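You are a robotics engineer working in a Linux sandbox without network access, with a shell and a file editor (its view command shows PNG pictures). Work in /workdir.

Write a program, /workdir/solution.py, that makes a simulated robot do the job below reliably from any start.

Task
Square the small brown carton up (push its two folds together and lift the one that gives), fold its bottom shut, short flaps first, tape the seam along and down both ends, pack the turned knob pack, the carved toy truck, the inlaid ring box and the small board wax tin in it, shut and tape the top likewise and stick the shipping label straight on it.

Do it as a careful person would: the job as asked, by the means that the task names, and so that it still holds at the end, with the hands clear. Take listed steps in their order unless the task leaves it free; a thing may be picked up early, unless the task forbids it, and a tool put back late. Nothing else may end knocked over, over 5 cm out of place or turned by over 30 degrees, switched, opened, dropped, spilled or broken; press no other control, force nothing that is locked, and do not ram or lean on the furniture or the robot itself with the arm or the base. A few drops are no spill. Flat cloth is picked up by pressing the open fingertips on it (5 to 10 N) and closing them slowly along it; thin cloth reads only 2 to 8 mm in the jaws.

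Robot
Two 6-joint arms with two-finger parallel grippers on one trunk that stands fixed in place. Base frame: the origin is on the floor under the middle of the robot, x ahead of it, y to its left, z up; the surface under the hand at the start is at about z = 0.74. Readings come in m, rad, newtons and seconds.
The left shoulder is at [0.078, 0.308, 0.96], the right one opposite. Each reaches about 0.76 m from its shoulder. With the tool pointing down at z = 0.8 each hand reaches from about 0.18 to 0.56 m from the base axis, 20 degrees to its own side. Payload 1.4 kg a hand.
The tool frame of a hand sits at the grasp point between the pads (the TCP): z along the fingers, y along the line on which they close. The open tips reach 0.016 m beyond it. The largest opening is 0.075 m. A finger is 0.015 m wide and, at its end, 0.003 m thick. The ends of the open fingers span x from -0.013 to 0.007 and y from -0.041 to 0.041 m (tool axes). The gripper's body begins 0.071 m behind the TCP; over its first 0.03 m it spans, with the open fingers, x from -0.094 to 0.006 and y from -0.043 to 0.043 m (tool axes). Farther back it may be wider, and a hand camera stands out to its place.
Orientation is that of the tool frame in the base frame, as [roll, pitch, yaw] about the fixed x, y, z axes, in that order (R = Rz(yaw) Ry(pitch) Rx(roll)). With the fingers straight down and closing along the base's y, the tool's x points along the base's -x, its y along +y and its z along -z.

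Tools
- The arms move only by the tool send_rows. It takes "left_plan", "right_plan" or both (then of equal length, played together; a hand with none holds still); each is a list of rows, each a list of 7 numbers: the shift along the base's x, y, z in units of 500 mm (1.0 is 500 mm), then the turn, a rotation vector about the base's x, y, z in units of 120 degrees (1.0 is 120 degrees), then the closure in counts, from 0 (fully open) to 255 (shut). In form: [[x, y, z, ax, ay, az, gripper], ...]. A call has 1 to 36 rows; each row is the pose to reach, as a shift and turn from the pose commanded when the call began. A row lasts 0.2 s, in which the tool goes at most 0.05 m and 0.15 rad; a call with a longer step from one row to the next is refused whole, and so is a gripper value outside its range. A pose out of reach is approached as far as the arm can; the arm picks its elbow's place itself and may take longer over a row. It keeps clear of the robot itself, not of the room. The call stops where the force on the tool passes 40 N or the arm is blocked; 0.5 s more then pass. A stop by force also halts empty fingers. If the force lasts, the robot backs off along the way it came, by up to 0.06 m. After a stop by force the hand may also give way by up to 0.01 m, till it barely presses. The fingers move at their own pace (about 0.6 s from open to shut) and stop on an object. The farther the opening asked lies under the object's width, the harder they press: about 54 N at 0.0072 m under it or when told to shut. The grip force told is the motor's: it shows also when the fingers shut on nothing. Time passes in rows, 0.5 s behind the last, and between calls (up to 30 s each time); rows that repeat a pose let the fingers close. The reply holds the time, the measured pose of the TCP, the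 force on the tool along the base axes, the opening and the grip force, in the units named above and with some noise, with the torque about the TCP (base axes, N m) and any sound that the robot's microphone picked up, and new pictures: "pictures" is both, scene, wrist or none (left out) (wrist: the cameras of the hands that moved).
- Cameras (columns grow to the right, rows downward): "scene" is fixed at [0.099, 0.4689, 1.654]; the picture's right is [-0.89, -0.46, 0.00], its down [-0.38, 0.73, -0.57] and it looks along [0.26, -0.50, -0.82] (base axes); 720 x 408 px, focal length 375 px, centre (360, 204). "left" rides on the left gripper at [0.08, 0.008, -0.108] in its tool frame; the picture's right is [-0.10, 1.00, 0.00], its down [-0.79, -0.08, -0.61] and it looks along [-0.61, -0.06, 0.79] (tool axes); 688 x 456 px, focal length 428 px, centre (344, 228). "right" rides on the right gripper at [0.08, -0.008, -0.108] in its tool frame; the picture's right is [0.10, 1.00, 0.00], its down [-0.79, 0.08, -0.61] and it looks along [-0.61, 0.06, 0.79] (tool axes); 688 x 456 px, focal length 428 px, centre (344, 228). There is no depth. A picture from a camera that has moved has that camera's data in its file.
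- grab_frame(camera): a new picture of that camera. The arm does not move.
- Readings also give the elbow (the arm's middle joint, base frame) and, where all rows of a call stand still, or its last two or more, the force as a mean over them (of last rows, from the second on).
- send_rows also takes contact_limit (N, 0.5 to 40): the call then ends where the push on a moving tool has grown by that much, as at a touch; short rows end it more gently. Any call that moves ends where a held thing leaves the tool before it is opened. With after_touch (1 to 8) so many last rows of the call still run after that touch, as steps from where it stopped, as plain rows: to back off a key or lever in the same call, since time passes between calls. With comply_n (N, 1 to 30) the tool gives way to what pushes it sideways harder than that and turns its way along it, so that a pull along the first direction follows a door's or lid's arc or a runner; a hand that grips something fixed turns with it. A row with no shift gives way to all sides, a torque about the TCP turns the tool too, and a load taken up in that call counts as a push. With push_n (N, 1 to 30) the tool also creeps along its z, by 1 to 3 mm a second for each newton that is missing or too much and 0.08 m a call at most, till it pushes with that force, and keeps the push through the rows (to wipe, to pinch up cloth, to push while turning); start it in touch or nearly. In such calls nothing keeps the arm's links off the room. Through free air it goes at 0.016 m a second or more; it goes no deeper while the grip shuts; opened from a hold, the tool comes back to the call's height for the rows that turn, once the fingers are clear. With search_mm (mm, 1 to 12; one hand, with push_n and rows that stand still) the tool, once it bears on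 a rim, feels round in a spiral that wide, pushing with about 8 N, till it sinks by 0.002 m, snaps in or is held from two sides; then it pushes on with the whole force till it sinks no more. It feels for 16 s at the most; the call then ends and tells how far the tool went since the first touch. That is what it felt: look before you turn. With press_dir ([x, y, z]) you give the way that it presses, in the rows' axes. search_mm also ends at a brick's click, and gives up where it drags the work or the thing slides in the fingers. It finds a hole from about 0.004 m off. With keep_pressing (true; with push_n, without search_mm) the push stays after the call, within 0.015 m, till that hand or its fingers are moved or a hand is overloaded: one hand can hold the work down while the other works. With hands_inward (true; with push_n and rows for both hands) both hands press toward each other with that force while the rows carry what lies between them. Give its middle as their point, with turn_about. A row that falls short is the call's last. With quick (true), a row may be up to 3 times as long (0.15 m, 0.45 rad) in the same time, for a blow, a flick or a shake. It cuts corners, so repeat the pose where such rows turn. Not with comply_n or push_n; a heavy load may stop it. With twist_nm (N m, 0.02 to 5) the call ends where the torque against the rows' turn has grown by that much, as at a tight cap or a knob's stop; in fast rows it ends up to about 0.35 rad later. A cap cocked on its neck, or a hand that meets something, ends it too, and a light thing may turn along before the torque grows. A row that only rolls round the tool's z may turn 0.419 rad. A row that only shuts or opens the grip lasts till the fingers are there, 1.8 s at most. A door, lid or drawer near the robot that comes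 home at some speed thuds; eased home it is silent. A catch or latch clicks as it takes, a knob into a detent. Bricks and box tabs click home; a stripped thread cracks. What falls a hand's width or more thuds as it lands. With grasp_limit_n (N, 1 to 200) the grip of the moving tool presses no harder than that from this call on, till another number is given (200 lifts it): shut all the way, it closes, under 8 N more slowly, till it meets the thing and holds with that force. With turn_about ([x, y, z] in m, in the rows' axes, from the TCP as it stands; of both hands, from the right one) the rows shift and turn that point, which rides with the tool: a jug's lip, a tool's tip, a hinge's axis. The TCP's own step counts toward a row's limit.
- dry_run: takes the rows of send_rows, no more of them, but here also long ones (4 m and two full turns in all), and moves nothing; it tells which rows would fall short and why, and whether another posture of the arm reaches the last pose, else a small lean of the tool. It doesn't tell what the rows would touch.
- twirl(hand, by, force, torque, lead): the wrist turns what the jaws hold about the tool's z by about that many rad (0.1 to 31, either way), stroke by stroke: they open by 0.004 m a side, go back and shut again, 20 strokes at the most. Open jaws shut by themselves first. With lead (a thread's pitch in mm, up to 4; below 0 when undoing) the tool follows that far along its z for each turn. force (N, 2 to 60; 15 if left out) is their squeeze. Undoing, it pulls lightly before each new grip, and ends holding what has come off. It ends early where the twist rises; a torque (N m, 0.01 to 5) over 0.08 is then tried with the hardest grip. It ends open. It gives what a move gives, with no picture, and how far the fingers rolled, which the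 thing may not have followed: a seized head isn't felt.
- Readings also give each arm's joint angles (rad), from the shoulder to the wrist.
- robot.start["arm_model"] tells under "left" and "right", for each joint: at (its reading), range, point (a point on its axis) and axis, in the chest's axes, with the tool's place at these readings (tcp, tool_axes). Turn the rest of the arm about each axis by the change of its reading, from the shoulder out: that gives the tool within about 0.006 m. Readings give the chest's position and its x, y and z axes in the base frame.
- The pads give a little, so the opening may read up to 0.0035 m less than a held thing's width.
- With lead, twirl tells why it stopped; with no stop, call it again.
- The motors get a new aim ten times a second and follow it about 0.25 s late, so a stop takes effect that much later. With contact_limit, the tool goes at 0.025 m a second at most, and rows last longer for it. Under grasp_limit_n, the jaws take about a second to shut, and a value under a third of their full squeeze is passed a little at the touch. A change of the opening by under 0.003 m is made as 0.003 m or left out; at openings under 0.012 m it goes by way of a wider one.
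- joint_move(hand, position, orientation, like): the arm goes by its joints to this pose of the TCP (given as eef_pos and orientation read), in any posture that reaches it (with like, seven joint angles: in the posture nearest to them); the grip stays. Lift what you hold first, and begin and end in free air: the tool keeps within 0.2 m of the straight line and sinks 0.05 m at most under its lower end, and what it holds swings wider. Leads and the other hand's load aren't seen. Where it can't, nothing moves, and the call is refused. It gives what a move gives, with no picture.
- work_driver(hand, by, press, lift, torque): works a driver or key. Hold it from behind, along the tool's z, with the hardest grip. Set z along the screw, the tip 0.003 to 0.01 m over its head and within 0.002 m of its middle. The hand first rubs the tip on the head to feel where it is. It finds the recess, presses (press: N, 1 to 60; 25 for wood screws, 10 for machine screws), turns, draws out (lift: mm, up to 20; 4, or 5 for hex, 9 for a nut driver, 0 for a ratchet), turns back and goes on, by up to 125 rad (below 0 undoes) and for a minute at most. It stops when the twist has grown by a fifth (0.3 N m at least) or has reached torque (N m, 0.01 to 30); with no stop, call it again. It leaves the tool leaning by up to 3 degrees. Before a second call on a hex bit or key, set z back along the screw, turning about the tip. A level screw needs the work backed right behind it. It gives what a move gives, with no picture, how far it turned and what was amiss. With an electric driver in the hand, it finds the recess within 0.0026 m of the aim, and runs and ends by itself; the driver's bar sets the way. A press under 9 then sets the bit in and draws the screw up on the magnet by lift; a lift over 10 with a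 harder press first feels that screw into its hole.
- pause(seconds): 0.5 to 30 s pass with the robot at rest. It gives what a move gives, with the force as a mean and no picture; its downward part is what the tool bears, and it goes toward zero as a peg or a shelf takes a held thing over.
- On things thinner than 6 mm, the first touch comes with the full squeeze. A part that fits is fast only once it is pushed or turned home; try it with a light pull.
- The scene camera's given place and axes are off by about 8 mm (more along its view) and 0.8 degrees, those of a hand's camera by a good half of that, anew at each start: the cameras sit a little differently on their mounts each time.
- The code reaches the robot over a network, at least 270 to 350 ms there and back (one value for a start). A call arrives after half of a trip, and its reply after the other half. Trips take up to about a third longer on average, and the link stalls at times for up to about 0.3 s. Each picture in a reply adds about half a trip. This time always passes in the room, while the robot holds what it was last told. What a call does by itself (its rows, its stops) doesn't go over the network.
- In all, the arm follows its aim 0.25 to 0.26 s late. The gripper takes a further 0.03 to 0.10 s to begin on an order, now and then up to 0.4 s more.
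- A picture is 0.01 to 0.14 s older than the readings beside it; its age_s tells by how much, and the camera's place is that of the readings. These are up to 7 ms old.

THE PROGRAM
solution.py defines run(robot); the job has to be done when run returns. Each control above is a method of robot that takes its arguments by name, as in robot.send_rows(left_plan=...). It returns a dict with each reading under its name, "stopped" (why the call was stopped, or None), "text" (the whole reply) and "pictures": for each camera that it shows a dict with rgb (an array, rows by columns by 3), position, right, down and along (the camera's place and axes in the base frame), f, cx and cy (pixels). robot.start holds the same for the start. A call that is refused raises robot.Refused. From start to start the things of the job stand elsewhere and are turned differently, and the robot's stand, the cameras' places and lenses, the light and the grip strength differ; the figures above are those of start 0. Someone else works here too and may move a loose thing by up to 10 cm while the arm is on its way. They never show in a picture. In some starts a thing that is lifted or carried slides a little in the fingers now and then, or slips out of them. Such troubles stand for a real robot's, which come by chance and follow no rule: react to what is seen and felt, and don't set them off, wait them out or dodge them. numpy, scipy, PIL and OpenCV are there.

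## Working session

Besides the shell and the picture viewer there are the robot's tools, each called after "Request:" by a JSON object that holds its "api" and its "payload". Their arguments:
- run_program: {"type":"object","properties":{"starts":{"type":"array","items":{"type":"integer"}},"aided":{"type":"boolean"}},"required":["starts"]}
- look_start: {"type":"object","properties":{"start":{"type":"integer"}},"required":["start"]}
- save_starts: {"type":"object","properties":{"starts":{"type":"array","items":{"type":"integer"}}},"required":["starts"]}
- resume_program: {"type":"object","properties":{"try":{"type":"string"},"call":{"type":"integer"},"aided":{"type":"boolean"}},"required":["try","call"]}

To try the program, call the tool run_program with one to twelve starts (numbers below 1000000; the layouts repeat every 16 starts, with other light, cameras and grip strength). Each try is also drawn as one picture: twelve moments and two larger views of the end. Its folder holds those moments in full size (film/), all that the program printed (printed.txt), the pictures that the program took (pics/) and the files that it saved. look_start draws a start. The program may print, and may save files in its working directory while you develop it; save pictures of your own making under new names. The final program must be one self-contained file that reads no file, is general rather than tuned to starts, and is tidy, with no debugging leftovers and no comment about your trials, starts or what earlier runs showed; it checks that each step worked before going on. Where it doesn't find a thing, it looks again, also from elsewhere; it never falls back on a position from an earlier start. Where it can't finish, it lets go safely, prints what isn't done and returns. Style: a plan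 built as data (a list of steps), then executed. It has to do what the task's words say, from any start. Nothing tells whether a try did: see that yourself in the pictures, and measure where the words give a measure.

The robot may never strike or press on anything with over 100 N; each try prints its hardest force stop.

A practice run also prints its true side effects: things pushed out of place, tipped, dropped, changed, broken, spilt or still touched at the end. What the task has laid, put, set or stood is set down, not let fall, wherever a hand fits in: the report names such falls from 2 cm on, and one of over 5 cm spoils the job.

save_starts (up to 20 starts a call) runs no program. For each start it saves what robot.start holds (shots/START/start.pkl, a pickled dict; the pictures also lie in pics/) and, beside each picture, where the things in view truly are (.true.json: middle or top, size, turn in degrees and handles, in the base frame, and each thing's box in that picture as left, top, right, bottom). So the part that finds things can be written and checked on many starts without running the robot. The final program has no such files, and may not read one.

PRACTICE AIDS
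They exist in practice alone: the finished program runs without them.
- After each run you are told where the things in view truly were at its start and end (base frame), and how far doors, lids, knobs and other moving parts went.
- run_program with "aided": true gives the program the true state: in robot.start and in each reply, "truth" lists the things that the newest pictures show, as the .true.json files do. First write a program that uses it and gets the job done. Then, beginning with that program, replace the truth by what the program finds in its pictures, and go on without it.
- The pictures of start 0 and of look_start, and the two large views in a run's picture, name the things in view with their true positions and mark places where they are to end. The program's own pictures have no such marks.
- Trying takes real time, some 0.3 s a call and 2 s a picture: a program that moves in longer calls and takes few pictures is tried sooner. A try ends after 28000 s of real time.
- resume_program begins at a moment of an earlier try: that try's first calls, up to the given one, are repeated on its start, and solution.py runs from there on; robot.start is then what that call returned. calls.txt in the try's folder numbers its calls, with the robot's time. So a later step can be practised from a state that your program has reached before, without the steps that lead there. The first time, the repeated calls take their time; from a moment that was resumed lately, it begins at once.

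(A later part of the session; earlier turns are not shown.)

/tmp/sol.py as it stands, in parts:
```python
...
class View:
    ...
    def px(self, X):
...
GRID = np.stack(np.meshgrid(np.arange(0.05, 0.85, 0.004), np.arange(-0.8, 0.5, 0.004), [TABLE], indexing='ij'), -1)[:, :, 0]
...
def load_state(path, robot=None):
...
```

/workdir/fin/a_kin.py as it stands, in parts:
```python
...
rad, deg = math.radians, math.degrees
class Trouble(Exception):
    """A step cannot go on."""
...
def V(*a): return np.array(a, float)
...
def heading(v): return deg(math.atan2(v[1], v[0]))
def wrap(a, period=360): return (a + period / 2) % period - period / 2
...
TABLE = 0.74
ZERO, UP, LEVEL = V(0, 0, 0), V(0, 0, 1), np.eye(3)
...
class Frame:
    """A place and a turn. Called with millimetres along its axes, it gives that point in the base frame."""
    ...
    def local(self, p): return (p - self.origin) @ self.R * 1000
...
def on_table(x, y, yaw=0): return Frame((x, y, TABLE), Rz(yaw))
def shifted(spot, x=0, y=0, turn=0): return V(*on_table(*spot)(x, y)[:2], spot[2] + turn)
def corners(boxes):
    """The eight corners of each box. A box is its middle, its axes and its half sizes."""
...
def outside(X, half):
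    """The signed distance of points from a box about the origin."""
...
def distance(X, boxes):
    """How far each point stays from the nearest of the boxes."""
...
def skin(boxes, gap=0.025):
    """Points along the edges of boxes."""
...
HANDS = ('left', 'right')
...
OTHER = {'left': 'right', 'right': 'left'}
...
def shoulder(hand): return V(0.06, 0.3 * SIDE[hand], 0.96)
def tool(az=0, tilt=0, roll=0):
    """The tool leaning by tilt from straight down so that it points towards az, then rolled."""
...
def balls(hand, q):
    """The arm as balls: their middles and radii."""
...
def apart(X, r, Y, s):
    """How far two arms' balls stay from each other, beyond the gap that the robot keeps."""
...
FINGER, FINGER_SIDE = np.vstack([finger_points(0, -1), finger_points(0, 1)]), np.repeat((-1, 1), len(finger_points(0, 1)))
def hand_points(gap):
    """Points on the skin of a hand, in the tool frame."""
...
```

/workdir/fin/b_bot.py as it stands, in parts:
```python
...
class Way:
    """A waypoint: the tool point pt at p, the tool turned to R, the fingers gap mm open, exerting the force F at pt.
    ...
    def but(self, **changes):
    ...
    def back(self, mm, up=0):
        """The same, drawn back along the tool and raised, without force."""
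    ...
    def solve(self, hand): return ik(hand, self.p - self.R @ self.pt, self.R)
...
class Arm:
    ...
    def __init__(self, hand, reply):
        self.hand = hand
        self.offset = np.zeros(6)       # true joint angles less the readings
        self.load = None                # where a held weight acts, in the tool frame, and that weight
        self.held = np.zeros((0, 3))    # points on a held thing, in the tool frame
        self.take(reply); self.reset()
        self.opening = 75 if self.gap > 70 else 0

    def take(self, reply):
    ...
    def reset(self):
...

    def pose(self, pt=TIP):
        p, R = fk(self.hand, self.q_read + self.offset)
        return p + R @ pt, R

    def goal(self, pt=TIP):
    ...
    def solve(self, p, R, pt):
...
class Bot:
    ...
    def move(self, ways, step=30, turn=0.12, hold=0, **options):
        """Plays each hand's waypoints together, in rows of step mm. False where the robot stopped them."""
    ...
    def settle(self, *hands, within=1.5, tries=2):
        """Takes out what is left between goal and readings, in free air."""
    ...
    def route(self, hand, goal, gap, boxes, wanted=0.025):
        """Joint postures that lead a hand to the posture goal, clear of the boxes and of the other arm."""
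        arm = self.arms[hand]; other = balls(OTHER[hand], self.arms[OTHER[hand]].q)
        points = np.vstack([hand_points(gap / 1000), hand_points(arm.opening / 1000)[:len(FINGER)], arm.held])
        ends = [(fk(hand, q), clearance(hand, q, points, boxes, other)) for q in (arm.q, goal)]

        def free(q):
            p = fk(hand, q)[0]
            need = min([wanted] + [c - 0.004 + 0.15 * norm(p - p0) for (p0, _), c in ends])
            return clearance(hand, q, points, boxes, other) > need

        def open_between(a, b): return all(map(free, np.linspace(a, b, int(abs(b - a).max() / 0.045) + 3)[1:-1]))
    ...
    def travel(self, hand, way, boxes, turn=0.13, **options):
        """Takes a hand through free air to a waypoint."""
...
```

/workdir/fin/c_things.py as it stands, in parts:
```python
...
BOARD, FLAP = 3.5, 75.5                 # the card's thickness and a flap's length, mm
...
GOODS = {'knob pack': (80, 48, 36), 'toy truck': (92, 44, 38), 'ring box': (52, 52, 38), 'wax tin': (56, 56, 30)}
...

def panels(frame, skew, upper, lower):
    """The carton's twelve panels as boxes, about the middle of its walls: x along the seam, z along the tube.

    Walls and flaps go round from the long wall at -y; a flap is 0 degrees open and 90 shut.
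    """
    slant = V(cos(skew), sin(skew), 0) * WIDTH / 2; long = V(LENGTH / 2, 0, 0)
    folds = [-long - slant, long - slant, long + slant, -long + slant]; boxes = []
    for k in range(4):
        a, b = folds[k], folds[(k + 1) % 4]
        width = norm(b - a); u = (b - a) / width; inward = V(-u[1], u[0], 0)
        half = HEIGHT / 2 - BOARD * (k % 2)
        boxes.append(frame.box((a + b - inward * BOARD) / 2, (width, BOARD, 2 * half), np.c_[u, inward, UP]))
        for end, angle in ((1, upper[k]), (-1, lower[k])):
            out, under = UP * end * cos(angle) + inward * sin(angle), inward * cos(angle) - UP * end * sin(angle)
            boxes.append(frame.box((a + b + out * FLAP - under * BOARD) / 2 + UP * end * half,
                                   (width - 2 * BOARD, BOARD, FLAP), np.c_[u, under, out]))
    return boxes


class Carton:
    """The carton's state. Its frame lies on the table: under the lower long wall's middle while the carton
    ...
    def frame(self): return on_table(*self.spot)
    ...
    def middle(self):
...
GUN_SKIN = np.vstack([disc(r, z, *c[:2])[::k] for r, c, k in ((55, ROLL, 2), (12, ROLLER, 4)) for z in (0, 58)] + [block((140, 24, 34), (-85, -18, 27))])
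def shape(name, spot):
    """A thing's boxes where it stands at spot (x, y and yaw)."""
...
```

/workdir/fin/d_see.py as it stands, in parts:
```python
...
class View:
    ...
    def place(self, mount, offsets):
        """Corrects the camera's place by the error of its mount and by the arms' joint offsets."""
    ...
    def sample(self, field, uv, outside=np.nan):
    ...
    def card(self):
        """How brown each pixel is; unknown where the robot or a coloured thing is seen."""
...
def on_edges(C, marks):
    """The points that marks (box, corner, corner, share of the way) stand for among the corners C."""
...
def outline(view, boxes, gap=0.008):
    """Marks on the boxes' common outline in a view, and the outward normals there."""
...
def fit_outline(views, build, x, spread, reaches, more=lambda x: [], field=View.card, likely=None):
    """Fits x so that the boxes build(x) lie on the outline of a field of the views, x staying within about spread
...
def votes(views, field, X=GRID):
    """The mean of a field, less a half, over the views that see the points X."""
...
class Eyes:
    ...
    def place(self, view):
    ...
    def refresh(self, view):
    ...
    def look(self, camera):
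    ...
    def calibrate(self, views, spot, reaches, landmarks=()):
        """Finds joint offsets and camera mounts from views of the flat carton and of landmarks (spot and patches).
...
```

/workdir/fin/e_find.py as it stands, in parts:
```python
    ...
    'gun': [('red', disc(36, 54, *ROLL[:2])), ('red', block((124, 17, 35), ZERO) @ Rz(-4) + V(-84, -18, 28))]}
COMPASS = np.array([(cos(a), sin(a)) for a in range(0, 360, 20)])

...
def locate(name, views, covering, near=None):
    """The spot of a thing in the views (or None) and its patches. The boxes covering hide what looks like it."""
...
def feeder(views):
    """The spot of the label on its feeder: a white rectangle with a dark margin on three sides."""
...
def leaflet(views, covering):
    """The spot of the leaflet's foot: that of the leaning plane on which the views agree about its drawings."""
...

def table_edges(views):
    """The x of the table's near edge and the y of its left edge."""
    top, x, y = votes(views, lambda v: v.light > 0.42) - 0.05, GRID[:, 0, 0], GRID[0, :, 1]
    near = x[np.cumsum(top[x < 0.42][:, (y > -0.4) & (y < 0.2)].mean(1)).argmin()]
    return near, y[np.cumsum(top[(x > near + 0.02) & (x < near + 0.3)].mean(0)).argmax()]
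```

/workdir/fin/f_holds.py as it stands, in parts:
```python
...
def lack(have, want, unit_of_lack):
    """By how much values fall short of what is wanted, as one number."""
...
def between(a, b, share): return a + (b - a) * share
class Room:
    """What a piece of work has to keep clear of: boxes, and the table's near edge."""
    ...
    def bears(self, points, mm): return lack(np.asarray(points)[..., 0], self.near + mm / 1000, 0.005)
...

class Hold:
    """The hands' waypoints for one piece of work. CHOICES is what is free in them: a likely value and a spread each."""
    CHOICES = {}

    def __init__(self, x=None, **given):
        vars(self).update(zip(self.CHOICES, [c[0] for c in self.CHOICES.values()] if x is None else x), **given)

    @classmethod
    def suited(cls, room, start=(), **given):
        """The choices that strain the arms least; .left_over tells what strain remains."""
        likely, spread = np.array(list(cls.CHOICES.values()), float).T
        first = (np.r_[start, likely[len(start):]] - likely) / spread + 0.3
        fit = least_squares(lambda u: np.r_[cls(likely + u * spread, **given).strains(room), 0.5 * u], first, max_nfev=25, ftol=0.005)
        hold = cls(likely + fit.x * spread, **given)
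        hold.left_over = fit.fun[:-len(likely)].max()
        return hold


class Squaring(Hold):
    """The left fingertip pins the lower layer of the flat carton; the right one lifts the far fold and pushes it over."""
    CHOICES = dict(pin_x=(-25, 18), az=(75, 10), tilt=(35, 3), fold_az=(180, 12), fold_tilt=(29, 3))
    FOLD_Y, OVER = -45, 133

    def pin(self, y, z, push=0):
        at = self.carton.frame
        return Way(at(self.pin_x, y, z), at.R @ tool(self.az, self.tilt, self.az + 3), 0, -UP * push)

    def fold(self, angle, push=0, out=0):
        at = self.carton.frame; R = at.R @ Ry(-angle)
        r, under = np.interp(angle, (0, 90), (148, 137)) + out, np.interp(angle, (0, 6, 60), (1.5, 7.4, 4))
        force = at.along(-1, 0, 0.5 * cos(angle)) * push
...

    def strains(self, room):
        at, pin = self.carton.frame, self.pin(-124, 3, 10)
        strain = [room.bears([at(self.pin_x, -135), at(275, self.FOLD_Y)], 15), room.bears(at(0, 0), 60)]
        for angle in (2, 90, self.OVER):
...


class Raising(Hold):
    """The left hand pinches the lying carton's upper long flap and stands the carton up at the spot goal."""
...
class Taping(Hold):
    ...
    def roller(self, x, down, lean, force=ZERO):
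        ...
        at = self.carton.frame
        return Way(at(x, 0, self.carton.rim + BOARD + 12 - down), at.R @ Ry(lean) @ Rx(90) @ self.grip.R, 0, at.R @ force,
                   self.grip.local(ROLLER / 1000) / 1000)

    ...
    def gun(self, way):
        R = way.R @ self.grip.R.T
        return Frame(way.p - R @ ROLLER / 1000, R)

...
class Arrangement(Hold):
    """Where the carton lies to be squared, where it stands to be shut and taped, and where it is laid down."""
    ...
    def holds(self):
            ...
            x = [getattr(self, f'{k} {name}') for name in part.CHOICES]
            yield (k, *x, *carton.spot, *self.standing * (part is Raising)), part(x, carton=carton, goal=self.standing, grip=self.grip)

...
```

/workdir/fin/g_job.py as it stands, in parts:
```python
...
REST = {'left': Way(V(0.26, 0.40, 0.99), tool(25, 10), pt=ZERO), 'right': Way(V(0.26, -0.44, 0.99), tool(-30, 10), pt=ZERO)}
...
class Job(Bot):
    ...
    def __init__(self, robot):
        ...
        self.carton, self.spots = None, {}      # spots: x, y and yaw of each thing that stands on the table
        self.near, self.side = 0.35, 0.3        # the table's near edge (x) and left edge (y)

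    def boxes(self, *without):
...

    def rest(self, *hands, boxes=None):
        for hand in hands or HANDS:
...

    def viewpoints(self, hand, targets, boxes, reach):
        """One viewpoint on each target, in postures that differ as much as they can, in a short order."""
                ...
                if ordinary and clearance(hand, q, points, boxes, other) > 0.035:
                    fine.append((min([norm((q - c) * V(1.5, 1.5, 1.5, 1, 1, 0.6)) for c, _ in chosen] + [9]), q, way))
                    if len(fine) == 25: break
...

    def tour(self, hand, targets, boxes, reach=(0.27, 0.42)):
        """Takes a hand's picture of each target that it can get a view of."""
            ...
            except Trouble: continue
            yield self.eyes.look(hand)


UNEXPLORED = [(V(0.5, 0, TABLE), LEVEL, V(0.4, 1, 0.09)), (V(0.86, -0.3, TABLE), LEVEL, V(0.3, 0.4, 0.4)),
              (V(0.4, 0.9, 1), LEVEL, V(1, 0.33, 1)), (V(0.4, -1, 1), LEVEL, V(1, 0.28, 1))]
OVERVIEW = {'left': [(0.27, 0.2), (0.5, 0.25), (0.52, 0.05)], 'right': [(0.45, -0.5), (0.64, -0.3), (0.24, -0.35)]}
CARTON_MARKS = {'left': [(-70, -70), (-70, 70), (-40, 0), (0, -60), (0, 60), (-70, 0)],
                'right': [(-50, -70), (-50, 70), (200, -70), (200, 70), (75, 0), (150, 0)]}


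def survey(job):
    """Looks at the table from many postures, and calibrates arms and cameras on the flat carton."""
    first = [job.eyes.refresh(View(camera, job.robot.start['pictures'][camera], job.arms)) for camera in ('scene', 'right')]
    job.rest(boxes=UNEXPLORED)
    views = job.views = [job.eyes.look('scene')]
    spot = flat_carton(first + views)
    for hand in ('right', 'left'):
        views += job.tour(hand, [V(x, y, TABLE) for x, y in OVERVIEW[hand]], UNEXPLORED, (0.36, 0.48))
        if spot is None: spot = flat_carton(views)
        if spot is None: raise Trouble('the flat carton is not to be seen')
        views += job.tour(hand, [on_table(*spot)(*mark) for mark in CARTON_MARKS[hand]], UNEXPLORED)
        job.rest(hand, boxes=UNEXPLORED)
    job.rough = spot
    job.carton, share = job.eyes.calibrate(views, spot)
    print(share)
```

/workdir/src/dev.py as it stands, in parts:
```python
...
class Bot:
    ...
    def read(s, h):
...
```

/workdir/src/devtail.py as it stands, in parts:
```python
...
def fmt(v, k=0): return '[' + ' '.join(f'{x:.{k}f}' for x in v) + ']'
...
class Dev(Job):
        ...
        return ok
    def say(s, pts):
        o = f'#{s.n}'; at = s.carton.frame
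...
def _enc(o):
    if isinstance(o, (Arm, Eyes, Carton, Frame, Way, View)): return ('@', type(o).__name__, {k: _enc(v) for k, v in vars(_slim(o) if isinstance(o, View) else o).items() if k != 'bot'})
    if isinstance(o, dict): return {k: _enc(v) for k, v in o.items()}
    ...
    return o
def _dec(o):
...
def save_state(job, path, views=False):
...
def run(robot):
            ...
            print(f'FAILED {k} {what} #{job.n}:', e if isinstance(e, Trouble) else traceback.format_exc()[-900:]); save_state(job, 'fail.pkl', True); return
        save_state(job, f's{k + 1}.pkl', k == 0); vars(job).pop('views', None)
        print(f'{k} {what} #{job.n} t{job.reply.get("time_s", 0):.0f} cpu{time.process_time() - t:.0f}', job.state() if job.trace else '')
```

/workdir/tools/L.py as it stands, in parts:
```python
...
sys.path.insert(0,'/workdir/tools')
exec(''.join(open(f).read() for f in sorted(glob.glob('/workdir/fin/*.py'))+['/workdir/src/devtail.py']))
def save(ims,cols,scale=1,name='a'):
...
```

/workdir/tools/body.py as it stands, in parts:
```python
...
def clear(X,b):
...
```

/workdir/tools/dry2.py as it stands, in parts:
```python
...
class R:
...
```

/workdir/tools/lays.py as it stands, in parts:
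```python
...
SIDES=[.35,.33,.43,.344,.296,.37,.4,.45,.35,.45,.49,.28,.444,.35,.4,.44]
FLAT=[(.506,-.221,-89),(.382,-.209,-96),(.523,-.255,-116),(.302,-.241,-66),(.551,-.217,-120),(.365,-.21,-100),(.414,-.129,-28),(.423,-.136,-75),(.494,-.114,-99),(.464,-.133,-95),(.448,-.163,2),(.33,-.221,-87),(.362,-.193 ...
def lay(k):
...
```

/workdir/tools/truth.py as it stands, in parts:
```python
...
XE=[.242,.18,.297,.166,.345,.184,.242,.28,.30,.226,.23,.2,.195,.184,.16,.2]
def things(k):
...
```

```bash
cd /workdir && python3 - <<'E'
import re
p='fin/g_job.py';s=open(p).read()
a=s.index("    def rest(self");b=s.index("    def viewpoints")
s=s[:a]+'''    def room(self, *without): return Room(self.boxes(*without), self.near)

    def rest(self, *hands, boxes=None):
        for hand in hands or HANDS:
            if norm(self.arms[hand].goal(ZERO).p - REST[hand].p) > 0.03:
                self.travel(hand, REST[hand], boxes or self.boxes())

'''+s[b:]
s=s.replace("""        self.near, self.side = 0.35, 0.3        # the table's near edge (x) and left edge (y)
""","""        self.near, self.sides = 0.35, (-0.6, 0.3)       # the table's near edge (x), and its right and left edges (y)
        self.layout, self.gun_home = None, None
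""")
s=s.replace("""fine.append((min([norm((q - c) * V(1.5, 1.5, 1.5, 1, 1, 0.6)) for c, _ in chosen] + [9]), q, way))""",
"""unlike = [norm((q - c) * V(1.5, 1.5, 1.5, 1, 1, 0.6)) for c, _ in chosen] or [-norm(q - self.arms[hand].q)]
                    fine.append((min(unlike), q, way))""")
s=s.replace('''            yield self.eyes.look(hand)

''','''            yield self.eyes.look(hand)

    def note(self, name, spot):
        """Keeps a thing's new spot, at the one of its like turns that is nearest to the old; gives how far it moved."""
        old = self.spots[name]
        self.spots[name] = V(*spot[:2], old[2] + wrap(spot[2] - old[2], SYMMETRY[name]))
        return norm(spot[:2] - old[:2])

    def find(self, name):
        """Looks for a thing that is not where it was, ever wider about that place."""
        self.rest()
        last, views = on_table(*self.spots[name]), [self.eyes.look('scene')]
        hand = 'left' if last.origin[1] > -0.1 else 'right'
        for spread in (30, 80, 150):
            views += self.tour(hand, [last(*self.rng.normal(size=2) * spread) for _ in range(2)], self.boxes() + UNEXPLORED[:1])
            spot = locate(name, views, self.boxes(name))[0]
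            if spot is not None: return self.note(name, spot)
            hand = OTHER[hand] if abs(last.origin[1]) < 0.25 else hand
        raise Trouble(f'the {name} is not to be seen')

    def see_carton(self, *hands):
        """Looks at the carton from the scene camera and with the hands, and brings its state up to date."""
        views = []
        for _ in range(3):
            for hand in hands or HANDS:
                walls = corners(self.carton.boxes()[::3]).mean(1)
                views += self.tour(hand, [between(walls.mean(0), wall, 0.3) for wall in walls[:2]], self.boxes(), (0.33, 0.45))
            views.append(self.eyes.look('scene'))
            carton, share = fit_carton(views, self.carton)
            if share < 0.75: carton, share = max((carton, share), fit_carton(views, sought_carton(views, self.carton)), key=lambda f: f[1])
            self.log(carton, share, views)
            if share > 0.6:
                self.carton = carton
                return
            self.rest(*hands)
        raise Trouble('the carton is not to be seen as it should be')

''',1)
a=s.index("    job.rough = spot")
s=s[:a]+'''    job.carton, share = job.eyes.calibrate(views, spot, (50, 45, 30, 18, 10, 6))
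    job.log(job.carton, share, views)
    if share < 0.5: raise Trouble('the pictures of the flat carton do not agree')
    job.near, job.sides = table_edges(views)
    for name in ('feeder', 'leaflet', 'gun', *GOODS):
        hand = 'right' if name in ('leaflet', 'gun') else 'left'
        for _ in range(4):
            spot = feeder(views) if name == 'feeder' else leaflet(views, job.boxes()) if name == 'leaflet' else locate(name, views, job.boxes())[0]
            if spot is not None: break
            views += job.tour(hand, [V(x, y, TABLE) + job.rng.normal(size=3) * V(0.06, 0.06, 0) for x, y in OVERVIEW[hand]], UNEXPLORED)
        else:
            raise Trouble(f'the {name} is not to be seen')
        job.spots[name] = spot
    job.gun_home = job.spots['gun']
'''
open(p,'w').write(s)

p='fin/e_find.py';s=open(p).read()
s=s.replace('''COMPASS =''','''SYMMETRY = {'knob pack': 180, 'ring box': 90, 'toy truck': 180, 'wax tin': 1, 'gun': 360}
COMPASS =''',1)
a=s.index("def table_edges")
s=s[:a]+'''def table_edges(views):
    """The x of the table's near edge, and the y of its right and left edges."""
    top, x, y = votes(views, lambda v: v.light > 0.42) - 0.05, GRID[:, 0, 0], GRID[0, :, 1]
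    near = x[np.cumsum(top[x < 0.42][:, (y > -0.4) & (y < 0.2)].mean(1)).argmin()]
    across = np.cumsum(top[(x > near + 0.02) & (x < near + 0.3)].mean(0))
    return near, (y[across.argmin()], y[across.argmax()])


def fit_carton(views, carton):
    """The carton's state fitted to the views, and the share of its outline that fits."""
    def state(x): return carton.but(spot=x[:3], skew=x[3], upper=x[4:8], lower=x[8:])
    squared = carton.skew > 20
    flaps = [np.where((angles < 45) & free, 4, 0.01) for angles, free in ((carton.upper, squared), (carton.lower, squared and carton.lying))]
    spread = np.r_[0.02, 0.02, 5, 8 if squared and carton.lower.min() < 45 else 0.01, *flaps]
    x = np.r_[carton.spot, carton.skew, carton.upper, carton.lower]
    x, share, _ = fit_outline(views, lambda x: state(x).boxes(), x, spread, (24, 14, 8, 5))
    return state(x), share


def sought_carton(views, carton):
    """The carton at the spot, up to 0.13 m from its own, where its outline best parts card from other things."""
    shifts = np.array([(x, y, 0) for x, y in itertools.product(np.arange(-0.128, 0.13, 0.008), repeat=2)])
    fields, best = [v.card() for v in views], (-np.inf,)
    for turn in range(-45, 46, 5):
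        boxes, score = carton.but(spot=carton.spot + V(0, 0, turn)).boxes(), np.zeros(len(shifts))
        for view, field in zip(views, fields):
            marks, n = outline(view, boxes, 0.02)
            if not len(marks): continue
            uv = view.px(on_edges(corners(boxes), marks) + shifts[:, None]); n = n * 0.008 * view.f / norm(view.p - carton.middle.origin)
            score += np.nansum(view.sample(field, uv - n) - view.sample(field, uv + n), 1)
        best = max(best, (score.max(), score.argmax(), turn))
    return carton.but(spot=carton.spot + V(*shifts[best[1], :2], best[2]))
'''
open(p,'w').write(s)

p='fin/b_bot.py';s=open(p).read()
s=s.replace("hand_points(arm.opening / 1000)[:len(FINGER)]","hand_points(arm.gap / 1000)[:len(FINGER)]")
open(p,'w').write(s)

p='fin/c_things.py';s=open(p).read()
s=s.replace("""

def panels(""","""GUN_GRIP = Frame((-0.055, -0.018, 0.025), tool(180, -12))       # the tool's place on the gun while it tapes


def panels(""",1)
open(p,'w').write(s)

p='fin/f_holds.py';s=open(p).read()
s=s.replace('''class Hold:''','''class Sweep(Room):
    """Gathers the points near the table that a piece of work passes through."""

    def __init__(self, *holds):
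        super().__init__([], 0)
        self.points = np.zeros((0, 3))
        for hold in holds: hold.strains(self)

    def keeps(self, points, mm):
        self.points = np.vstack([self.points, points[points[:, 2] < TABLE + 0.09]])
        return 0


class Hold:''',1)
s=s.replace('''class Squaring(Hold):''','''class Dragging(Hold):
    """Both fingertips press on the flat carton and slide it towards the spot goal, 40 degrees at a time."""
    CHOICES = dict(way_x=(0, 0.04), way_y=(0, 0.04), way_yaw=(0, 12), left_x=(-30, 40), left_y=(20, 40), left_tilt=(18, 6), left_roll=(0, 30),
                   right_x=(140, 40), right_y=(-20, 40), right_tilt=(8, 8), right_roll=(0, 30))

    @property
    def part(self): return 1 / math.ceil(abs(self.goal[2] - self.carton.spot[2]) / 40 + 0.01)

    def spot(self, share):
        bulge = V(self.way_x, self.way_y, self.way_yaw) * 4 * share * (1 - share)
        return shifted(between(shifted(self.carton.spot, 75), shifted(self.goal, 75), share) + bulge, -75)

    def press(self, hand, share, up=0, force=ZERO):
        x, y, tilt, roll = (getattr(self, f'{hand}_{part}') for part in ('x', 'y', 'tilt', 'roll'))
        p = on_table(*self.spot(share))(x, y, 2 * BOARD + up)
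        return Way(p, tool(heading(p - shoulder(hand)), tilt, roll), 0, force)

    def strains(self, room):
        tips = V((self.left_x, self.left_y), (self.right_x, self.right_y))
        strain = [lack(-outside(tips - V(75, 0), V(185, 122)), 25, 5), lack(norm(tips[0] - tips[1]), 150, 15), lack((-self.left_tilt, -self.right_tilt), -28, 2)]
        for share in np.linspace(0, 1, 7)[1:]:
            carton = self.carton.but(spot=self.spot(share))
            strain += [room.keeps(skin(carton.boxes(), 0.04), 15), room.bears(carton.frame(75), 60)]
        for share, up in ((0, 30), (0, 0), (self.part / 2, 0), (self.part, 0), (self.part, 30)):
            ways = {hand: self.press(hand, share, up, V(0, 0, -7)) for hand in HANDS}
            strain += room.strain(ways) + [room.bears([way.p for way in ways.values()], 25)]
        return strain


class Squaring(Hold):''',1)
s=s.replace("self.grip.R.T","GUN_GRIP.R.T").replace("self.grip.","GUN_GRIP.").replace(", grip=self.grip","")
open(p,'w').write(s)
E
cat > fin/h_carry.py <<'E'

# ---------------------------------------------------------------- carrying things

def grips(point, turns): return [Frame(V(*point) / 1000, tool(az, tilt)) for az in turns for tilt in range(-30, 41, 10)]


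GRIPS = {'knob pack': grips((0, 0, 29), (0, 180)), 'toy truck': grips((0, 0, 31), (0, 180)), 'ring box': grips((0, 0, 29), range(0, 360, 90)),
         'wax tin': grips((0, 0, 25), range(0, 360, 30)), 'gun': grips((-70, -18, 25), (0,))[2:5]}
JAWS = {'knob pack': 48, 'toy truck': 28, 'ring box': 52, 'wax tin': 56, 'gun': 23}     # a thing's width between the pads, mm
WEIGHT = {'gun': (V(30, -5, 25), 4), **{name: (V(0, 0, 18), 1) for name in GOODS}}      # where its weight acts, and that weight


def grasp(spot, grip, gap=None, up=0):
    """The waypoint at which the hand has the grip on a thing at spot."""
    at = on_table(*spot)
    return Way(at(*grip.origin * 1000) + UP * up / 1000, at.R @ grip.R, gap, pt=ZERO)


def wide(name): return min(JAWS[name] + 32, 75)
def eyeing(way): return way.but(p=way.p + UP * 0.03 + way.R @ V(0.04, 0, -0.07))


def awkwardness(room, hand, name, spot, grip):
    """How much stands against a hand taking a thing from spot, or leaving it there, with this grip."""
    way = grasp(spot, grip, wide(name))
    if way.solve(hand)[1] < 0: return 50
    tips = way.p + hand_points(way.gap / 1000)[:len(FINGER)] @ way.R.T
    strain = [s for w in (way, way.back(50), eyeing(way)) for s in room.strain({hand: w})]
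    return norm(strain + [room.keeps(tips, 10)]) + 0.5 * (1 + way.R[2, 2])


def holding(job, hand, name): return abs(job.arms[hand].gap - JAWS[name] + 1) < 6


def pick(job, name, choose):
    """Takes a thing up from the table. choose() gives the hand, the grip and whatever goes with them; so does this."""
    for _ in range(7):
        hand, grip, *more = choose(); arm = job.arms[hand]
        job.travel(hand, eyeing(grasp(job.spots[name], grip, 75)), job.boxes())
        spot = locate(name, [job.eyes.look(hand)], job.boxes(name), job.spots[name])[0]
        if spot is None: job.find(name)
        if spot is None or job.note(name, spot) > 0.02: continue
        way = grasp(job.spots[name], grip, wide(name))
        job.move({hand: way.back(45)}, hold=1); job.settle(hand)
        if job.move({hand: way}, step=12, hold=1) and norm(arm.pose(ZERO)[0] - way.p) < 0.012:
            job.move({hand: way.but(gap=0)}, hold=3)
        if holding(job, hand, name):
            arm.load = grip.local(WEIGHT[name][0] / 1000) / 1000, WEIGHT[name][1]
            arm.held = grip.local(GUN_SKIN / 1000 if name == 'gun' else skin(shape(name, ZERO)) - UP * TABLE) / 1000
            if job.move({hand: way.but(gap=0).back(0, 65)}, step=15, hold=1) and holding(job, hand, name): return hand, grip, *more
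        arm.release()
        job.move({hand: Way(gap=75)}, hold=2); job.move({hand: way.but(gap=75).back(30, 45)})
    raise Trouble(f'the {name} cannot be picked up')


def put(job, name, hand, grip, spot):
    """Sets the thing in a hand down at spot. False where it slipped out on the way."""
    arm = job.arms[hand]
    try:
        job.travel(hand, grasp(spot, grip, up=55), job.boxes(name), turn=0.1)
    except Trouble:
        if holding(job, hand, name): raise
    if holding(job, hand, name):
        job.move({hand: grasp(spot, grip, up=12)}, step=15, hold=1); job.settle(hand)
    kept = holding(job, hand, name)
    if kept:
        arm.release()
        job.move({hand: grasp(spot, grip, up=-1)}, step=5, hold=1)
        job.move({hand: grasp(spot, grip, wide(name))}, hold=3)
        job.move({hand: grasp(spot, grip).back(30, 35)}, step=20)
    at = arm.pose(ZERO)[0]
    arm.release(); job.spots[name] = V(*spot) if kept else V(*at[:2], spot[2])
    return kept


def carry(job, name, choose):
    """Moves a thing. choose() gives the hand, the grip and the spot to take it to."""
    for _ in range(4):
        if put(job, name, *pick(job, name, choose)): return
        job.find(name)
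    raise Trouble(f'the {name} keeps slipping')


def free_spots(job, name, about, yaws, points=np.zeros((0, 3))):
    """Spots on the table where a thing stands clear of the others and of the points, nearest to about first."""
    others, (right, left) = job.boxes(name), job.sides
    places = itertools.product(np.arange(job.near + 0.035, 0.62, 0.02), np.arange(right + 0.04, left - 0.035, 0.02))
    for x, y in sorted(places, key=lambda place: norm(place - about[:2]))[:400]:
        for yaw in yaws:
            own = shape(name, (x, y, yaw)); edges = skin(own[:1]); lost = max(job.near - edges[:, 0].min(), right - edges[:, 1].min(), edges[:, 1].max() - left)
            if lost < -0.005 and distance(skin(own), others).min() > 0.025 and distance(points, own).min(initial=1) > 0.03:
                yield V(x, y, yaw)


def best_move(job, name, spots, further=lambda spot: 0, hands=HANDS, held=None):
    """The least awkward hand, grip and spot for moving a thing to one of the spots; earlier ones are preferred."""
    room, best = job.room(name), (40,)
    takes = sorted(((awkwardness(room, hand, name, job.spots[name], grip), hand, grip) for hand in hands for grip in held or GRIPS[name]), key=lambda t: t[0])
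    for k, spot in enumerate(spots):
        if k * 0.004 + takes[0][0] > best[0] - 0.3: break
        later = further(spot) + k * 0.004
        for cost, hand, grip in takes[:10]:
            if later + cost < best[0]:
                best = min(best, (later + cost + awkwardness(room, hand, name, spot, grip), hand, grip, spot), key=lambda b: b[0])
    job.note_choice(name, best)
    if best[0] > 10: raise Trouble(f'there is no way to move the {name}')
    return best[1:]


def clear_away(job, sweep):
    """Moves the goods out of a sweep, and lays the gun down outside it so that it can be gripped for taping."""
    def in_way(name): return distance(sweep.points, shape(name, job.spots[name])).min() < 0.022
    def regrip(spot): return awkwardness(job.room('gun'), 'right', 'gun', spot, GUN_GRIP)

    for name in sorted(GOODS, key=lambda name: -job.spots[name][1]):
        if in_way(name):
            about, yaws = job.spots[name] + V(0, 0.05, 0), job.spots[name][2] + V(0, 45, -45, 90, -90)
            carry(job, name, lambda: best_move(job, name, free_spots(job, name, about, yaws, sweep.points)))
            job.rest()
    if in_way('gun') or regrip(job.spots['gun']) > 1.5:
        carry(job, 'gun', lambda: best_move(job, 'gun', free_spots(job, 'gun', V(0.38, -0.56), (50, 35, 65), sweep.points), regrip, ['right']))
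E
cat > fin/i_carton.py <<'E'

# ---------------------------------------------------------------- squaring the carton

def fixtures(job): return job.room('carton', 'gun', *GOODS)


def arrange(job):
    """Chooses where on the table each piece of work is done."""
    plans = []
    for start in ((), (0.41, -0.26, -100, 0.38, -0.2, -35, 0.38, -0.22, -80), (0.38, -0.2, -80, 0.35, -0.17, -45, 0.36, -0.17, -90)):
        plans.append(Arrangement.suited(fixtures(job), start, known={}))
        if plans[-1].left_over < 2.2: break
    best = min(plans, key=lambda plan: plan.left_over)
    job.layout = Arrangement(best.x_all, known={})
    job.log_layout(plans)


def fit_to_square(job, room):
    squaring = Squaring.suited(room, carton=job.carton)
    return max(squaring.left_over, Raising.suited(room, carton=job.carton.but(skew=87), goal=job.layout.standing).left_over) < 1.2


def make_room(job):
    holds = [hold for _, hold in job.layout.holds()]
    if job.carton.skew < 20:
        holds.append(Dragging.suited(fixtures(job), carton=job.carton, goal=job.layout.flat))
    clear_away(job, Sweep(*holds))


def drag(job):
    """Slides the flat carton to where both hands can square it."""
    for _ in range(8):
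        off = job.carton.spot - job.layout.flat
        if (norm(off[:2]) < 0.01 and abs(off[2]) < 3) or (norm(off[:2]) < 0.03 and abs(off[2]) < 10 and fit_to_square(job, job.room('carton'))): return
        hold = Dragging.suited(job.room('carton'), carton=job.carton, goal=job.layout.flat)
        job.log_hold(hold)
        for hand in HANDS[::-1]: job.rest(OTHER[hand]) if hand == 'right' else None; job.travel(hand, hold.press(hand, 0, 30), job.boxes())
        job.move({hand: [hold.press(hand, 0, 8), hold.press(hand, 0, 0, -7 * UP)] for hand in HANDS}, step=5, hold=2)
        shares, ways = np.linspace(0, hold.part, 9), {hand: [] for hand in HANDS}
        for hand, (last, share) in itertools.product(HANDS, zip(shares, shares[1:])):
            step = hold.press(hand, share).p - hold.press(hand, last).p
            ways[hand].append(hold.press(hand, share, 0, 2.8 * step / (norm(step) + 0.0002) - 7 * UP))
        job.move(ways, step=8, hold=2)
        job.move({hand: hold.press(hand, hold.part, 0, -4 * UP) for hand in HANDS})
        job.move({hand: hold.press(hand, hold.part, 40) for hand in HANDS}, step=15)
        job.carton = job.carton.but(spot=hold.spot(hold.part))
        job.see_carton()
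    raise Trouble('the flat carton does not slide into place')
E
cat > fin/z_plan.py <<'E'

PLAN = [('survey', survey), ('arrange', arrange), ('make room', make_room), ('drag', drag)]
E
python3 - <<'E'
p='/workdir/fin/b_bot.py';s=open(p).read()
s=s.replace("""        self.load = None                # where a held weight acts, in the tool frame, and that weight
        self.held = np.zeros((0, 3))    # points on a held thing, in the tool frame
        self.take(reply); self.reset()""","""        self.take(reply); self.reset(); self.release()""")
s=s.replace("""    def pose(self""","""    def release(self):
        self.load = None                # where a held weight acts, in the tool frame, and that weight
        self.held = np.zeros((0, 3))    # points on a held thing, in the tool frame

    def pose(self""",1)
open(p,'w').write(s)
p='/workdir/fin/f_holds.py';s=open(p).read()
s=s.replace("""        vars(self).update(zip(self.CHOICES, [c[0] for c in self.CHOICES.values()] if x is None else x), **given)""","""        vars(self).update(zip(self.CHOICES, x), **given)""").replace("def __init__(self, x=None, **given)","def __init__(self, x, **given)")
s=s.replace("""    def strains(self, room):
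        for key, hold in self.holds():""","""    def strains(self, room):
        for key, hold in self.holds():""")
open(p,'w').write(s)
p='/workdir/fin/i_carton.py';s=open(p).read()
s=s.replace("""    best = min(plans, key=lambda plan: plan.left_over)
    job.layout = Arrangement(best.x_all, known={})
""","""    job.layout = min(plans, key=lambda plan: plan.left_over)
    job.layout.known.clear()
""")
s=s.replace("""        for hand in HANDS[::-1]: job.rest(OTHER[hand]) if hand == 'right' else None; job.travel(hand, hold.press(hand, 0, 30), job.boxes())
""","""        job.gather({hand: hold.press(hand, 0, 30) for hand in HANDS})
""")
open(p,'w').write(s)
p='/workdir/fin/g_job.py';s=open(p).read()
s=s.replace('''    def viewpoints(''','''    def go(self, hand, way, boxes=None, **options):
        """Takes a hand to a waypoint, the other one making way where it has to."""
        other = OTHER[hand]
        if apart(*balls(hand, way.solve(hand)[0]), *balls(other, self.arms[other].q)) < 0.005: self.rest(other)
        self.travel(hand, way, boxes or self.boxes(), **options)

    def gather(self, ways):
        """Takes both hands to their waypoints, first the one whose place is the freer."""
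        def freedom(hand): return apart(*balls(hand, ways[hand].solve(hand)[0]), *balls(OTHER[hand], self.arms[OTHER[hand]].q))
        for hand in sorted(ways, key=freedom, reverse=True): self.go(hand, ways[hand])
        self.settle(*ways)

    def viewpoints(''',1)
open(p,'w').write(s)
p='/workdir/fin/h_carry.py';s=open(p).read()
s=s.replace("job.travel(hand, eyeing(grasp(job.spots[name], grip, 75)), job.boxes())","job.go(hand, eyeing(grasp(job.spots[name], grip, 75)))").replace("job.travel(hand, grasp(spot, grip, up=55)","job.go(hand, grasp(spot, grip, up=55)").replace("job.note_choice","job.log_choice")
open(p,'w').write(s)
p='/workdir/src/devtail.py';s=open(p).read()
s=s.replace("    def say(s, pts):","""    def log(s, c, share, views):
        s.views = views; o = f'  see #{s.n} {fmt(c.spot * V(1000, 1000, 1))} {share:.2f} n{len(views)}'
        if c.skew > 20: o += f' sk{c.skew:.0f} {fmt(c.upper)}'
        if 'carton' in s.T:
            t = s.T['carton']; m = panels(c.middle, c.skew, c.upper, c.lower)
            k = min((0, 2), key=lambda k: norm(m[3 * k][0] - t['centre'])); o += f" err{fmt((m[3 * k][0] - t['centre']) @ c.frame.R * 1000)}{wrap(c.spot[2] - t['yaw'], 180):.0f}"
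        print(o)
    def log_layout(s, plans): a = s.layout; print('  layout', *[fmt(x * [1000, 1000, 1]) for x in (a.flat, a.standing, a.tipping)], fmt([p.left_over for p in plans], 1))
    def log_hold(s, h): print(' ', type(h).__name__, ' '.join(f'{getattr(h, n):.{0 if abs(c[1]) > 1 else 2}f}' for n, c in h.CHOICES.items()), f'| {h.left_over:.1f}')
    def log_choice(s, name, b): print(f'  {name} #{s.n} {b[0]:.1f}', *((b[1], f'tilt{deg(math.acos(-b[2].R[2, 2])):.0f}', fmt(s.spots[name] * V(1000, 1000, 1)), fmt(b[3] * V(1000, 1000, 1))) if len(b) > 1 else ()))
    def say(s, pts):""",1)
s=s.replace("(Arm, Eyes, Carton, Frame, Way, View)","(Arm, Eyes, Carton, Frame, Way, View, Hold)").replace("save_state(job, f's{k + 1}.pkl', k == 0); vars(job).pop('views', None)","save_state(job, f's{k + 1}.pkl', True); vars(job).pop('views', None)")
open(p,'w').write(s)
E
sed -i 's/views = job.views = /views = /' fin/g_job.py
cat > /tmp/t1.py <<'E'
# offline: arrangement + clearing + drag on the true layouts with an ideal robot
exec(open('/workdir/tools/lays.py').read())
import dry2,pickle
NAMES={'knob pack':'turned knob pack','toy truck':'carved toy truck','ring box':'inlaid ring box','wax tin':'small board wax tin'}
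def ideal(k):
    job=Dev(dry2.R(pickle.load(open(f'/workdir/shots/{k}/start.pkl','rb'))));T=things(k)
    job.spots={**lay(k),**{n:V(*T[m]['centre'][:2],T[m]['yaw']) for n,m in NAMES.items()}}
    job.spots['gun']=job.gun_home=V(*GUNS.get(k,(max(.45,XE[k]+.2),-.58,0)));job.near=XE[k];job.sides=(-.7,SIDES[k]);job.carton=Carton(FLAT[k]);job.rest()
    job.see_carton=lambda *a:None;job.eyes.look=lambda c:None
    g=globals();g['locate']=lambda name,*a:(job.spots[name],);g['holding']=lambda *a:True
    return job
GUNS={10:(.459,-.375,2),12:(.429,-.498,14)}
if __name__=='__main__':
  for k in map(int,sys.argv[1].split(',')):
    print('==',k);job=ideal(k);t=time.time()
    try:
        f=f'/tmp/lay{k}.pkl'
        if os.path.exists(f): job.layout=_dec(pickle.load(open(f,'rb')))
        else: arrange(job);pickle.dump(_enc(job.layout),open(f,'wb'))
        make_room(job);drag(job)
    except Trouble as e: print('TROUBLE',e)
    print('  cpu',round(time.time()-t),'t',round(job.reply['time_s']))
E
export OMP_NUM_THREADS=1; (python3 /tmp/t1.py 0,1,2,3,4,5,6,7 >/tmp/o1 2>&1 & python3 /tmp/t1.py 8,9,10,11,12,13,14,15 > /tmp/o2 2>&1; wait); cat /tmp/o1 /tmp/o2 | cut -c1-150
```

```text
== 0
  layout [423 -91 -76] [431 -78 -38] [426 -98 -83] [1.7]
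  wax tin #2 0.0 left tilt0 [323 85 -37] [317 140 -37]
  toy truck #17 5.0 left tilt40 [492 17 97] [557 180 97]
  ring box #32 0.0 left tilt10 [363 -55 -13] [337 240 -13]
  gun #47 0.0 right tilt0 [450 -580 0] [377 -620 35]
  Dragging -0.01 0.00 4 -85 -62 28 6 140 -20 8 0 | 0.2
  cpu 17 t 138
== 1
  layout [441 -222 -98] [413 -139 -43] [420 -183 -84] [31.9 0.8]
  ring box #2 0.0 left tilt10 [349 29 31] [355 80 31]
  gun #17 40.0
TROUBLE there is no way to move the gun
  cpu 41 t 38
== 2
  layout [449 -95 -84] [431 -75 -38] [431 -86 -82] [1.1]
  toy truck #2 0.1 left tilt20 [490 38 -88] [472 120 2]
  wax tin #17 0.0 left tilt0 [343 -40 71] [352 120 71]
  ring box #32 0.1 left tilt30 [458 -61 90] [512 200 90]
  gun #47 40.0
TROUBLE there is no way to move the gun
  cpu 20 t 100
== 3
  layout [411 -268 -95] [402 -150 -47] [412 -207 -88] [35.2 1.0]
  ring box #2 2.2 left tilt30 [394 2 -19] [381 60 -19]
  toy truck #17 0.0 left tilt0 [278 -17 30] [281 40 75]
  gun #32 40.0
TROUBLE there is no way to move the gun
  cpu 32 t 65
== 4
  layout [496 -98 -86] [443 -71 -38] [431 -94 -83] [1.1]
  ring box #2 2.1 left tilt40 [643 96 84] [600 140 84]
  toy truck #17 0.0 left tilt0 [375 83 -32] [400 140 -77]
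  wax tin #32 0.0 left tilt10 [384 -74 106] [480 200 106]
  gun #47 2.6 right tilt10 [545 -580 0] [400 -620 35]
  Dragging -0.02 -0.03 7 -85 -98 28 53 140 -20 8 0 | 0.3
  cpu 27 t 142
== 5
  layout [427 -189 -88] [427 -96 -41] [420 -120 -88] [10.3 2.8 0.4]
  wax tin #2 0.0 left tilt0 [306 38 174] [279 60 174]
  ring box #17 0.2 left tilt20 [390 -49 95] [259 160 95]
  gun #32 40.0
TROUBLE there is no way to move the gun
  cpu 52 t 68
== 6
  layout [393 -112 -66] [431 -83 -38] [393 -22 -75] [1.3]
  wax tin #2 0.0 left tilt0 [345 81 -18] [297 280 27]
  gun #17 0.0 right tilt0 [450 -580 0] [377 -560 35]
  Dragging 0.00 0.00 0 -30 20 18 0 140 -20 8 0 | 0.0
  cpu 24 t 82
== 7
  layout [445 -95 -84] [431 -75 -38] [431 -86 -82] [1.1]
  ring box #2 0.0 left tilt10 [456 74 -75] [475 140 -30]
  wax tin #17 0.0 left tilt0 [356 52 -132] [355 120 -132]
  gun #32 0.0 right tilt10 [480 -580 0] [375 -580 35]
  Dragging 0.00 0.00 0 -40 15 19 0 140 -20 8 0 | 0.0
  cpu 19 t 111
== 8
  layout [452 -94 -83] [431 -75 -38] [431 -86 -82] [1.1]
  knob pack #2 0.1 left tilt20 [491 68 -153] [475 220 -153]
  wax tin #17 0.0 left tilt0 [309 -29 -174] [475 120 -174]
  gun #32 0.0 right tilt10 [500 -580 0] [375 -560 35]
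  Dragging -0.01 -0.04 -1 -49 -18 23 6 144 -16 9 3 | 0.1
  cpu 25 t 111
== 9
  layout [425 -96 -74] [428 -86 -40] [426 -98 -83] [1.1]
  gun #2 0.0 right tilt0 [450 -580 0] [381 -560 35]
  Dragging 0.00 0.00 0 -53 -9 22 0 140 -20 8 0 | 0.0
  cpu 19 t 51
== 10
  layout [429 -106 -77] [428 -87 -39] [429 -95 -83] [1.0]
  knob pack #2 0.4 left tilt20 [471 86 -10] [525 200 -55]
  gun #17 0.0 right tilt0 [459 -375 2] [385 -560 35]
  Dragging -0.00 0.02 8 -64 29 20 19 117 -10 15 -15 | 0.0
  Dragging 0.00 0.00 0 -30 20 18 0 140 -20 8 0 | 0.0
  Dragging 0.00 0.00 0 -30 20 18 0 140 -20 8 0 | 0.0
  cpu 27 t 110
== 11
  layout [390 -120 -71] [419 -119 -43] [399 -164 -88] [1.4]
  ring box #2 0.0 left tilt10 [397 -7 8] [355 100 8]
  gun #17 0.0 right tilt0 [450 -580 0] [375 -600 35]
  Dragging 0.00 0.00 0 -51 9 20 0 140 -20 8 0 | 0.0
  cpu 23 t 82
== 12
  layout [422 -179 -79] [428 -94 -38] [426 -123 -82] [2.1]
  gun #2 0.0 right tilt0 [429 -498 14] [350 -640 35]
  Dragging -0.03 -0.00 5 -43 23 19 8 151 -21 7 -1 | 0.1
  Dragging -0.00 0.00 0 -35 20 19 0 140 -20 8 0 | 0.0
  Dragging 0.00 0.00 0 -60 3 21 0 140 -20 8 0 | 0.0
  cpu 23 t 80
== 13
  layout [431 -236 -96] [429 -132 -34] [425 -195 -76] [7.2 1.7]
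  ring box #2 0.0 left tilt0 [356 40 169] [359 100 214]
  gun #17 40.0
TROUBLE there is no way to move the gun
  cpu 35 t 34
== 14
  layout [437 -125 -88] [427 -82 -39] [430 -91 -82] [0.9]
  gun #2 0.0 right tilt0 [450 -580 0] [375 -600 35]
  Dragging 0.00 0.00 0 -43 8 20 0 140 -20 8 0 | 0.0
  cpu 18 t 53
== 15
  layout [436 -101 -83] [430 -75 -38] [430 -92 -83] [1.2]
  ring box #2 0.3 left tilt30 [450 106 -100] [455 160 -190]
  gun #17 0.0 right tilt0 [450 -580 0] [375 -580 35]
  Dragging 0.00 0.00 0 -33 15 19 0 140 -20 8 0 | 0.0
  cpu 25 t 81
```

```bash
cd /workdir && python3 - <<'E'
p='fin/h_carry.py';s=open(p).read()
a=s.index("def clear_away")
s=s[:a]+'''def clear_away(job, sweep):
    """Moves what is loose out of a sweep."""
    for name in sorted(('gun', *GOODS), key=lambda name: -job.spots[name][1]):
        if distance(sweep.points, shape(name, job.spots[name])).min() < 0.02:
            about = job.spots[name] + V(0, -0.05 if name == 'gun' else 0.05, 0)
            yaws = (40, 20, 0, -20) if name == 'gun' else about[2] + V(0, 45, -45, 90, -90)
            carry(job, name, lambda: best_move(job, name, free_spots(job, name, about, yaws, sweep.points)))
            job.rest()


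def lay_gun_ready(job, sweep):
    """Turns the gun on the table so that the right hand can take the grip for taping."""
    def regrip(spot): return awkwardness(job.room('gun'), 'right', 'gun', spot, GUN_GRIP)
    if regrip(job.spots['gun']) > 1.5:
        carry(job, 'gun', lambda: best_move(job, 'gun', free_spots(job, 'gun', V(0.38, -0.56), (50, 35, 65), sweep.points), regrip))
'''
s=s.replace("def best_move(job, name, spots, further=lambda spot: 0, hands=HANDS, held=None):","def best_move(job, name, spots, further=lambda spot: 0, held=None):").replace("for hand in hands for grip","for hand in HANDS[name == 'gun':] for grip")
s=s.replace("distance(points, own).min(initial=1) > 0.03","distance(points, own).min(initial=1) > 0.028")
open(p,'w').write(s)
E
cat > /tmp/t2.py <<'E'
exec(open('/workdir/tools/L.py').read())
for r in ('062_start12','063_start3','063_start4','063_start9','063_start10'):
    j=load_state(f'runs/{r}/s1.pkl')
    for v in j.views: j.eyes.refresh(v)
    t=time.time();print(r,table_edges(j.views),locate('gun',j.views,j.carton.boxes())[0]);
    c=j.carton.but(spot=j.carton.spot+V(.07,-.06,25));vs=[j.views[0],j.views[5],j.views[-1]];a,sh=fit_carton(vs,c);t=time.time();b=sought_carton(vs,c);t1=time.time();b2,sh2=fit_carton(vs,b);print(sh,fmt((b.spot-j.carton.spot)*V(1e3,1e3,1)),fmt((b2.spot-j.carton.spot)*V(1e3,1e3,1),1),sh2,t1-t,time.time()-t1)
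E
export OMP_NUM_THREADS=1; python3 /tmp/t2.py
```

```text
062_start12 (np.float64(0.1820000000000001), (np.float64(-0.76), np.float64(0.44400000000000106))) [ 0.42148377 -0.49185411 15.47805102]
0.06896551724137931 [-2 -4 0] [0.9 -0.2 0.0] 0.9511400651465798 0.4269716739654541 0.24230504035949707
063_start3 (np.float64(0.15400000000000008), (np.float64(-0.8), np.float64(0.34400000000000097))) [  0.35353648  -0.56702352 -21.24575882]
0.031446540880503145 [-2 4 0] [0.6 0.5 -0.0] 0.8703703703703703 0.4253096580505371 0.24574780464172363
063_start4 (np.float64(0.33800000000000024), (np.float64(-0.8), np.float64(0.29600000000000093))) [  0.60461503  -0.65498051 -14.68042858]
0.026402640264026403 [-2 -4 0] [0.1 -0.3 0.2] 0.8885542168674698 0.397747278213501 0.24816226959228516
063_start9 (np.float64(0.22600000000000015), (np.float64(-0.756), np.float64(0.45600000000000107))) [ 0.47961237 -0.50480821  3.87480848]
0.030690537084398978 [-2 -4 0] [-0.2 0.2 0.1] 0.9552715654952076 0.41970133781433105 0.23122501373291016
063_start10 (np.float64(0.23000000000000015), (np.float64(-0.732), np.float64(0.4960000000000011))) [ 0.45054119 -0.37506708  2.92104134]
0.03829787234042553 [-2 4 0] [1.0 0.5 0.2] 0.8219895287958116 0.382493257522583 0.22663331031799316
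```

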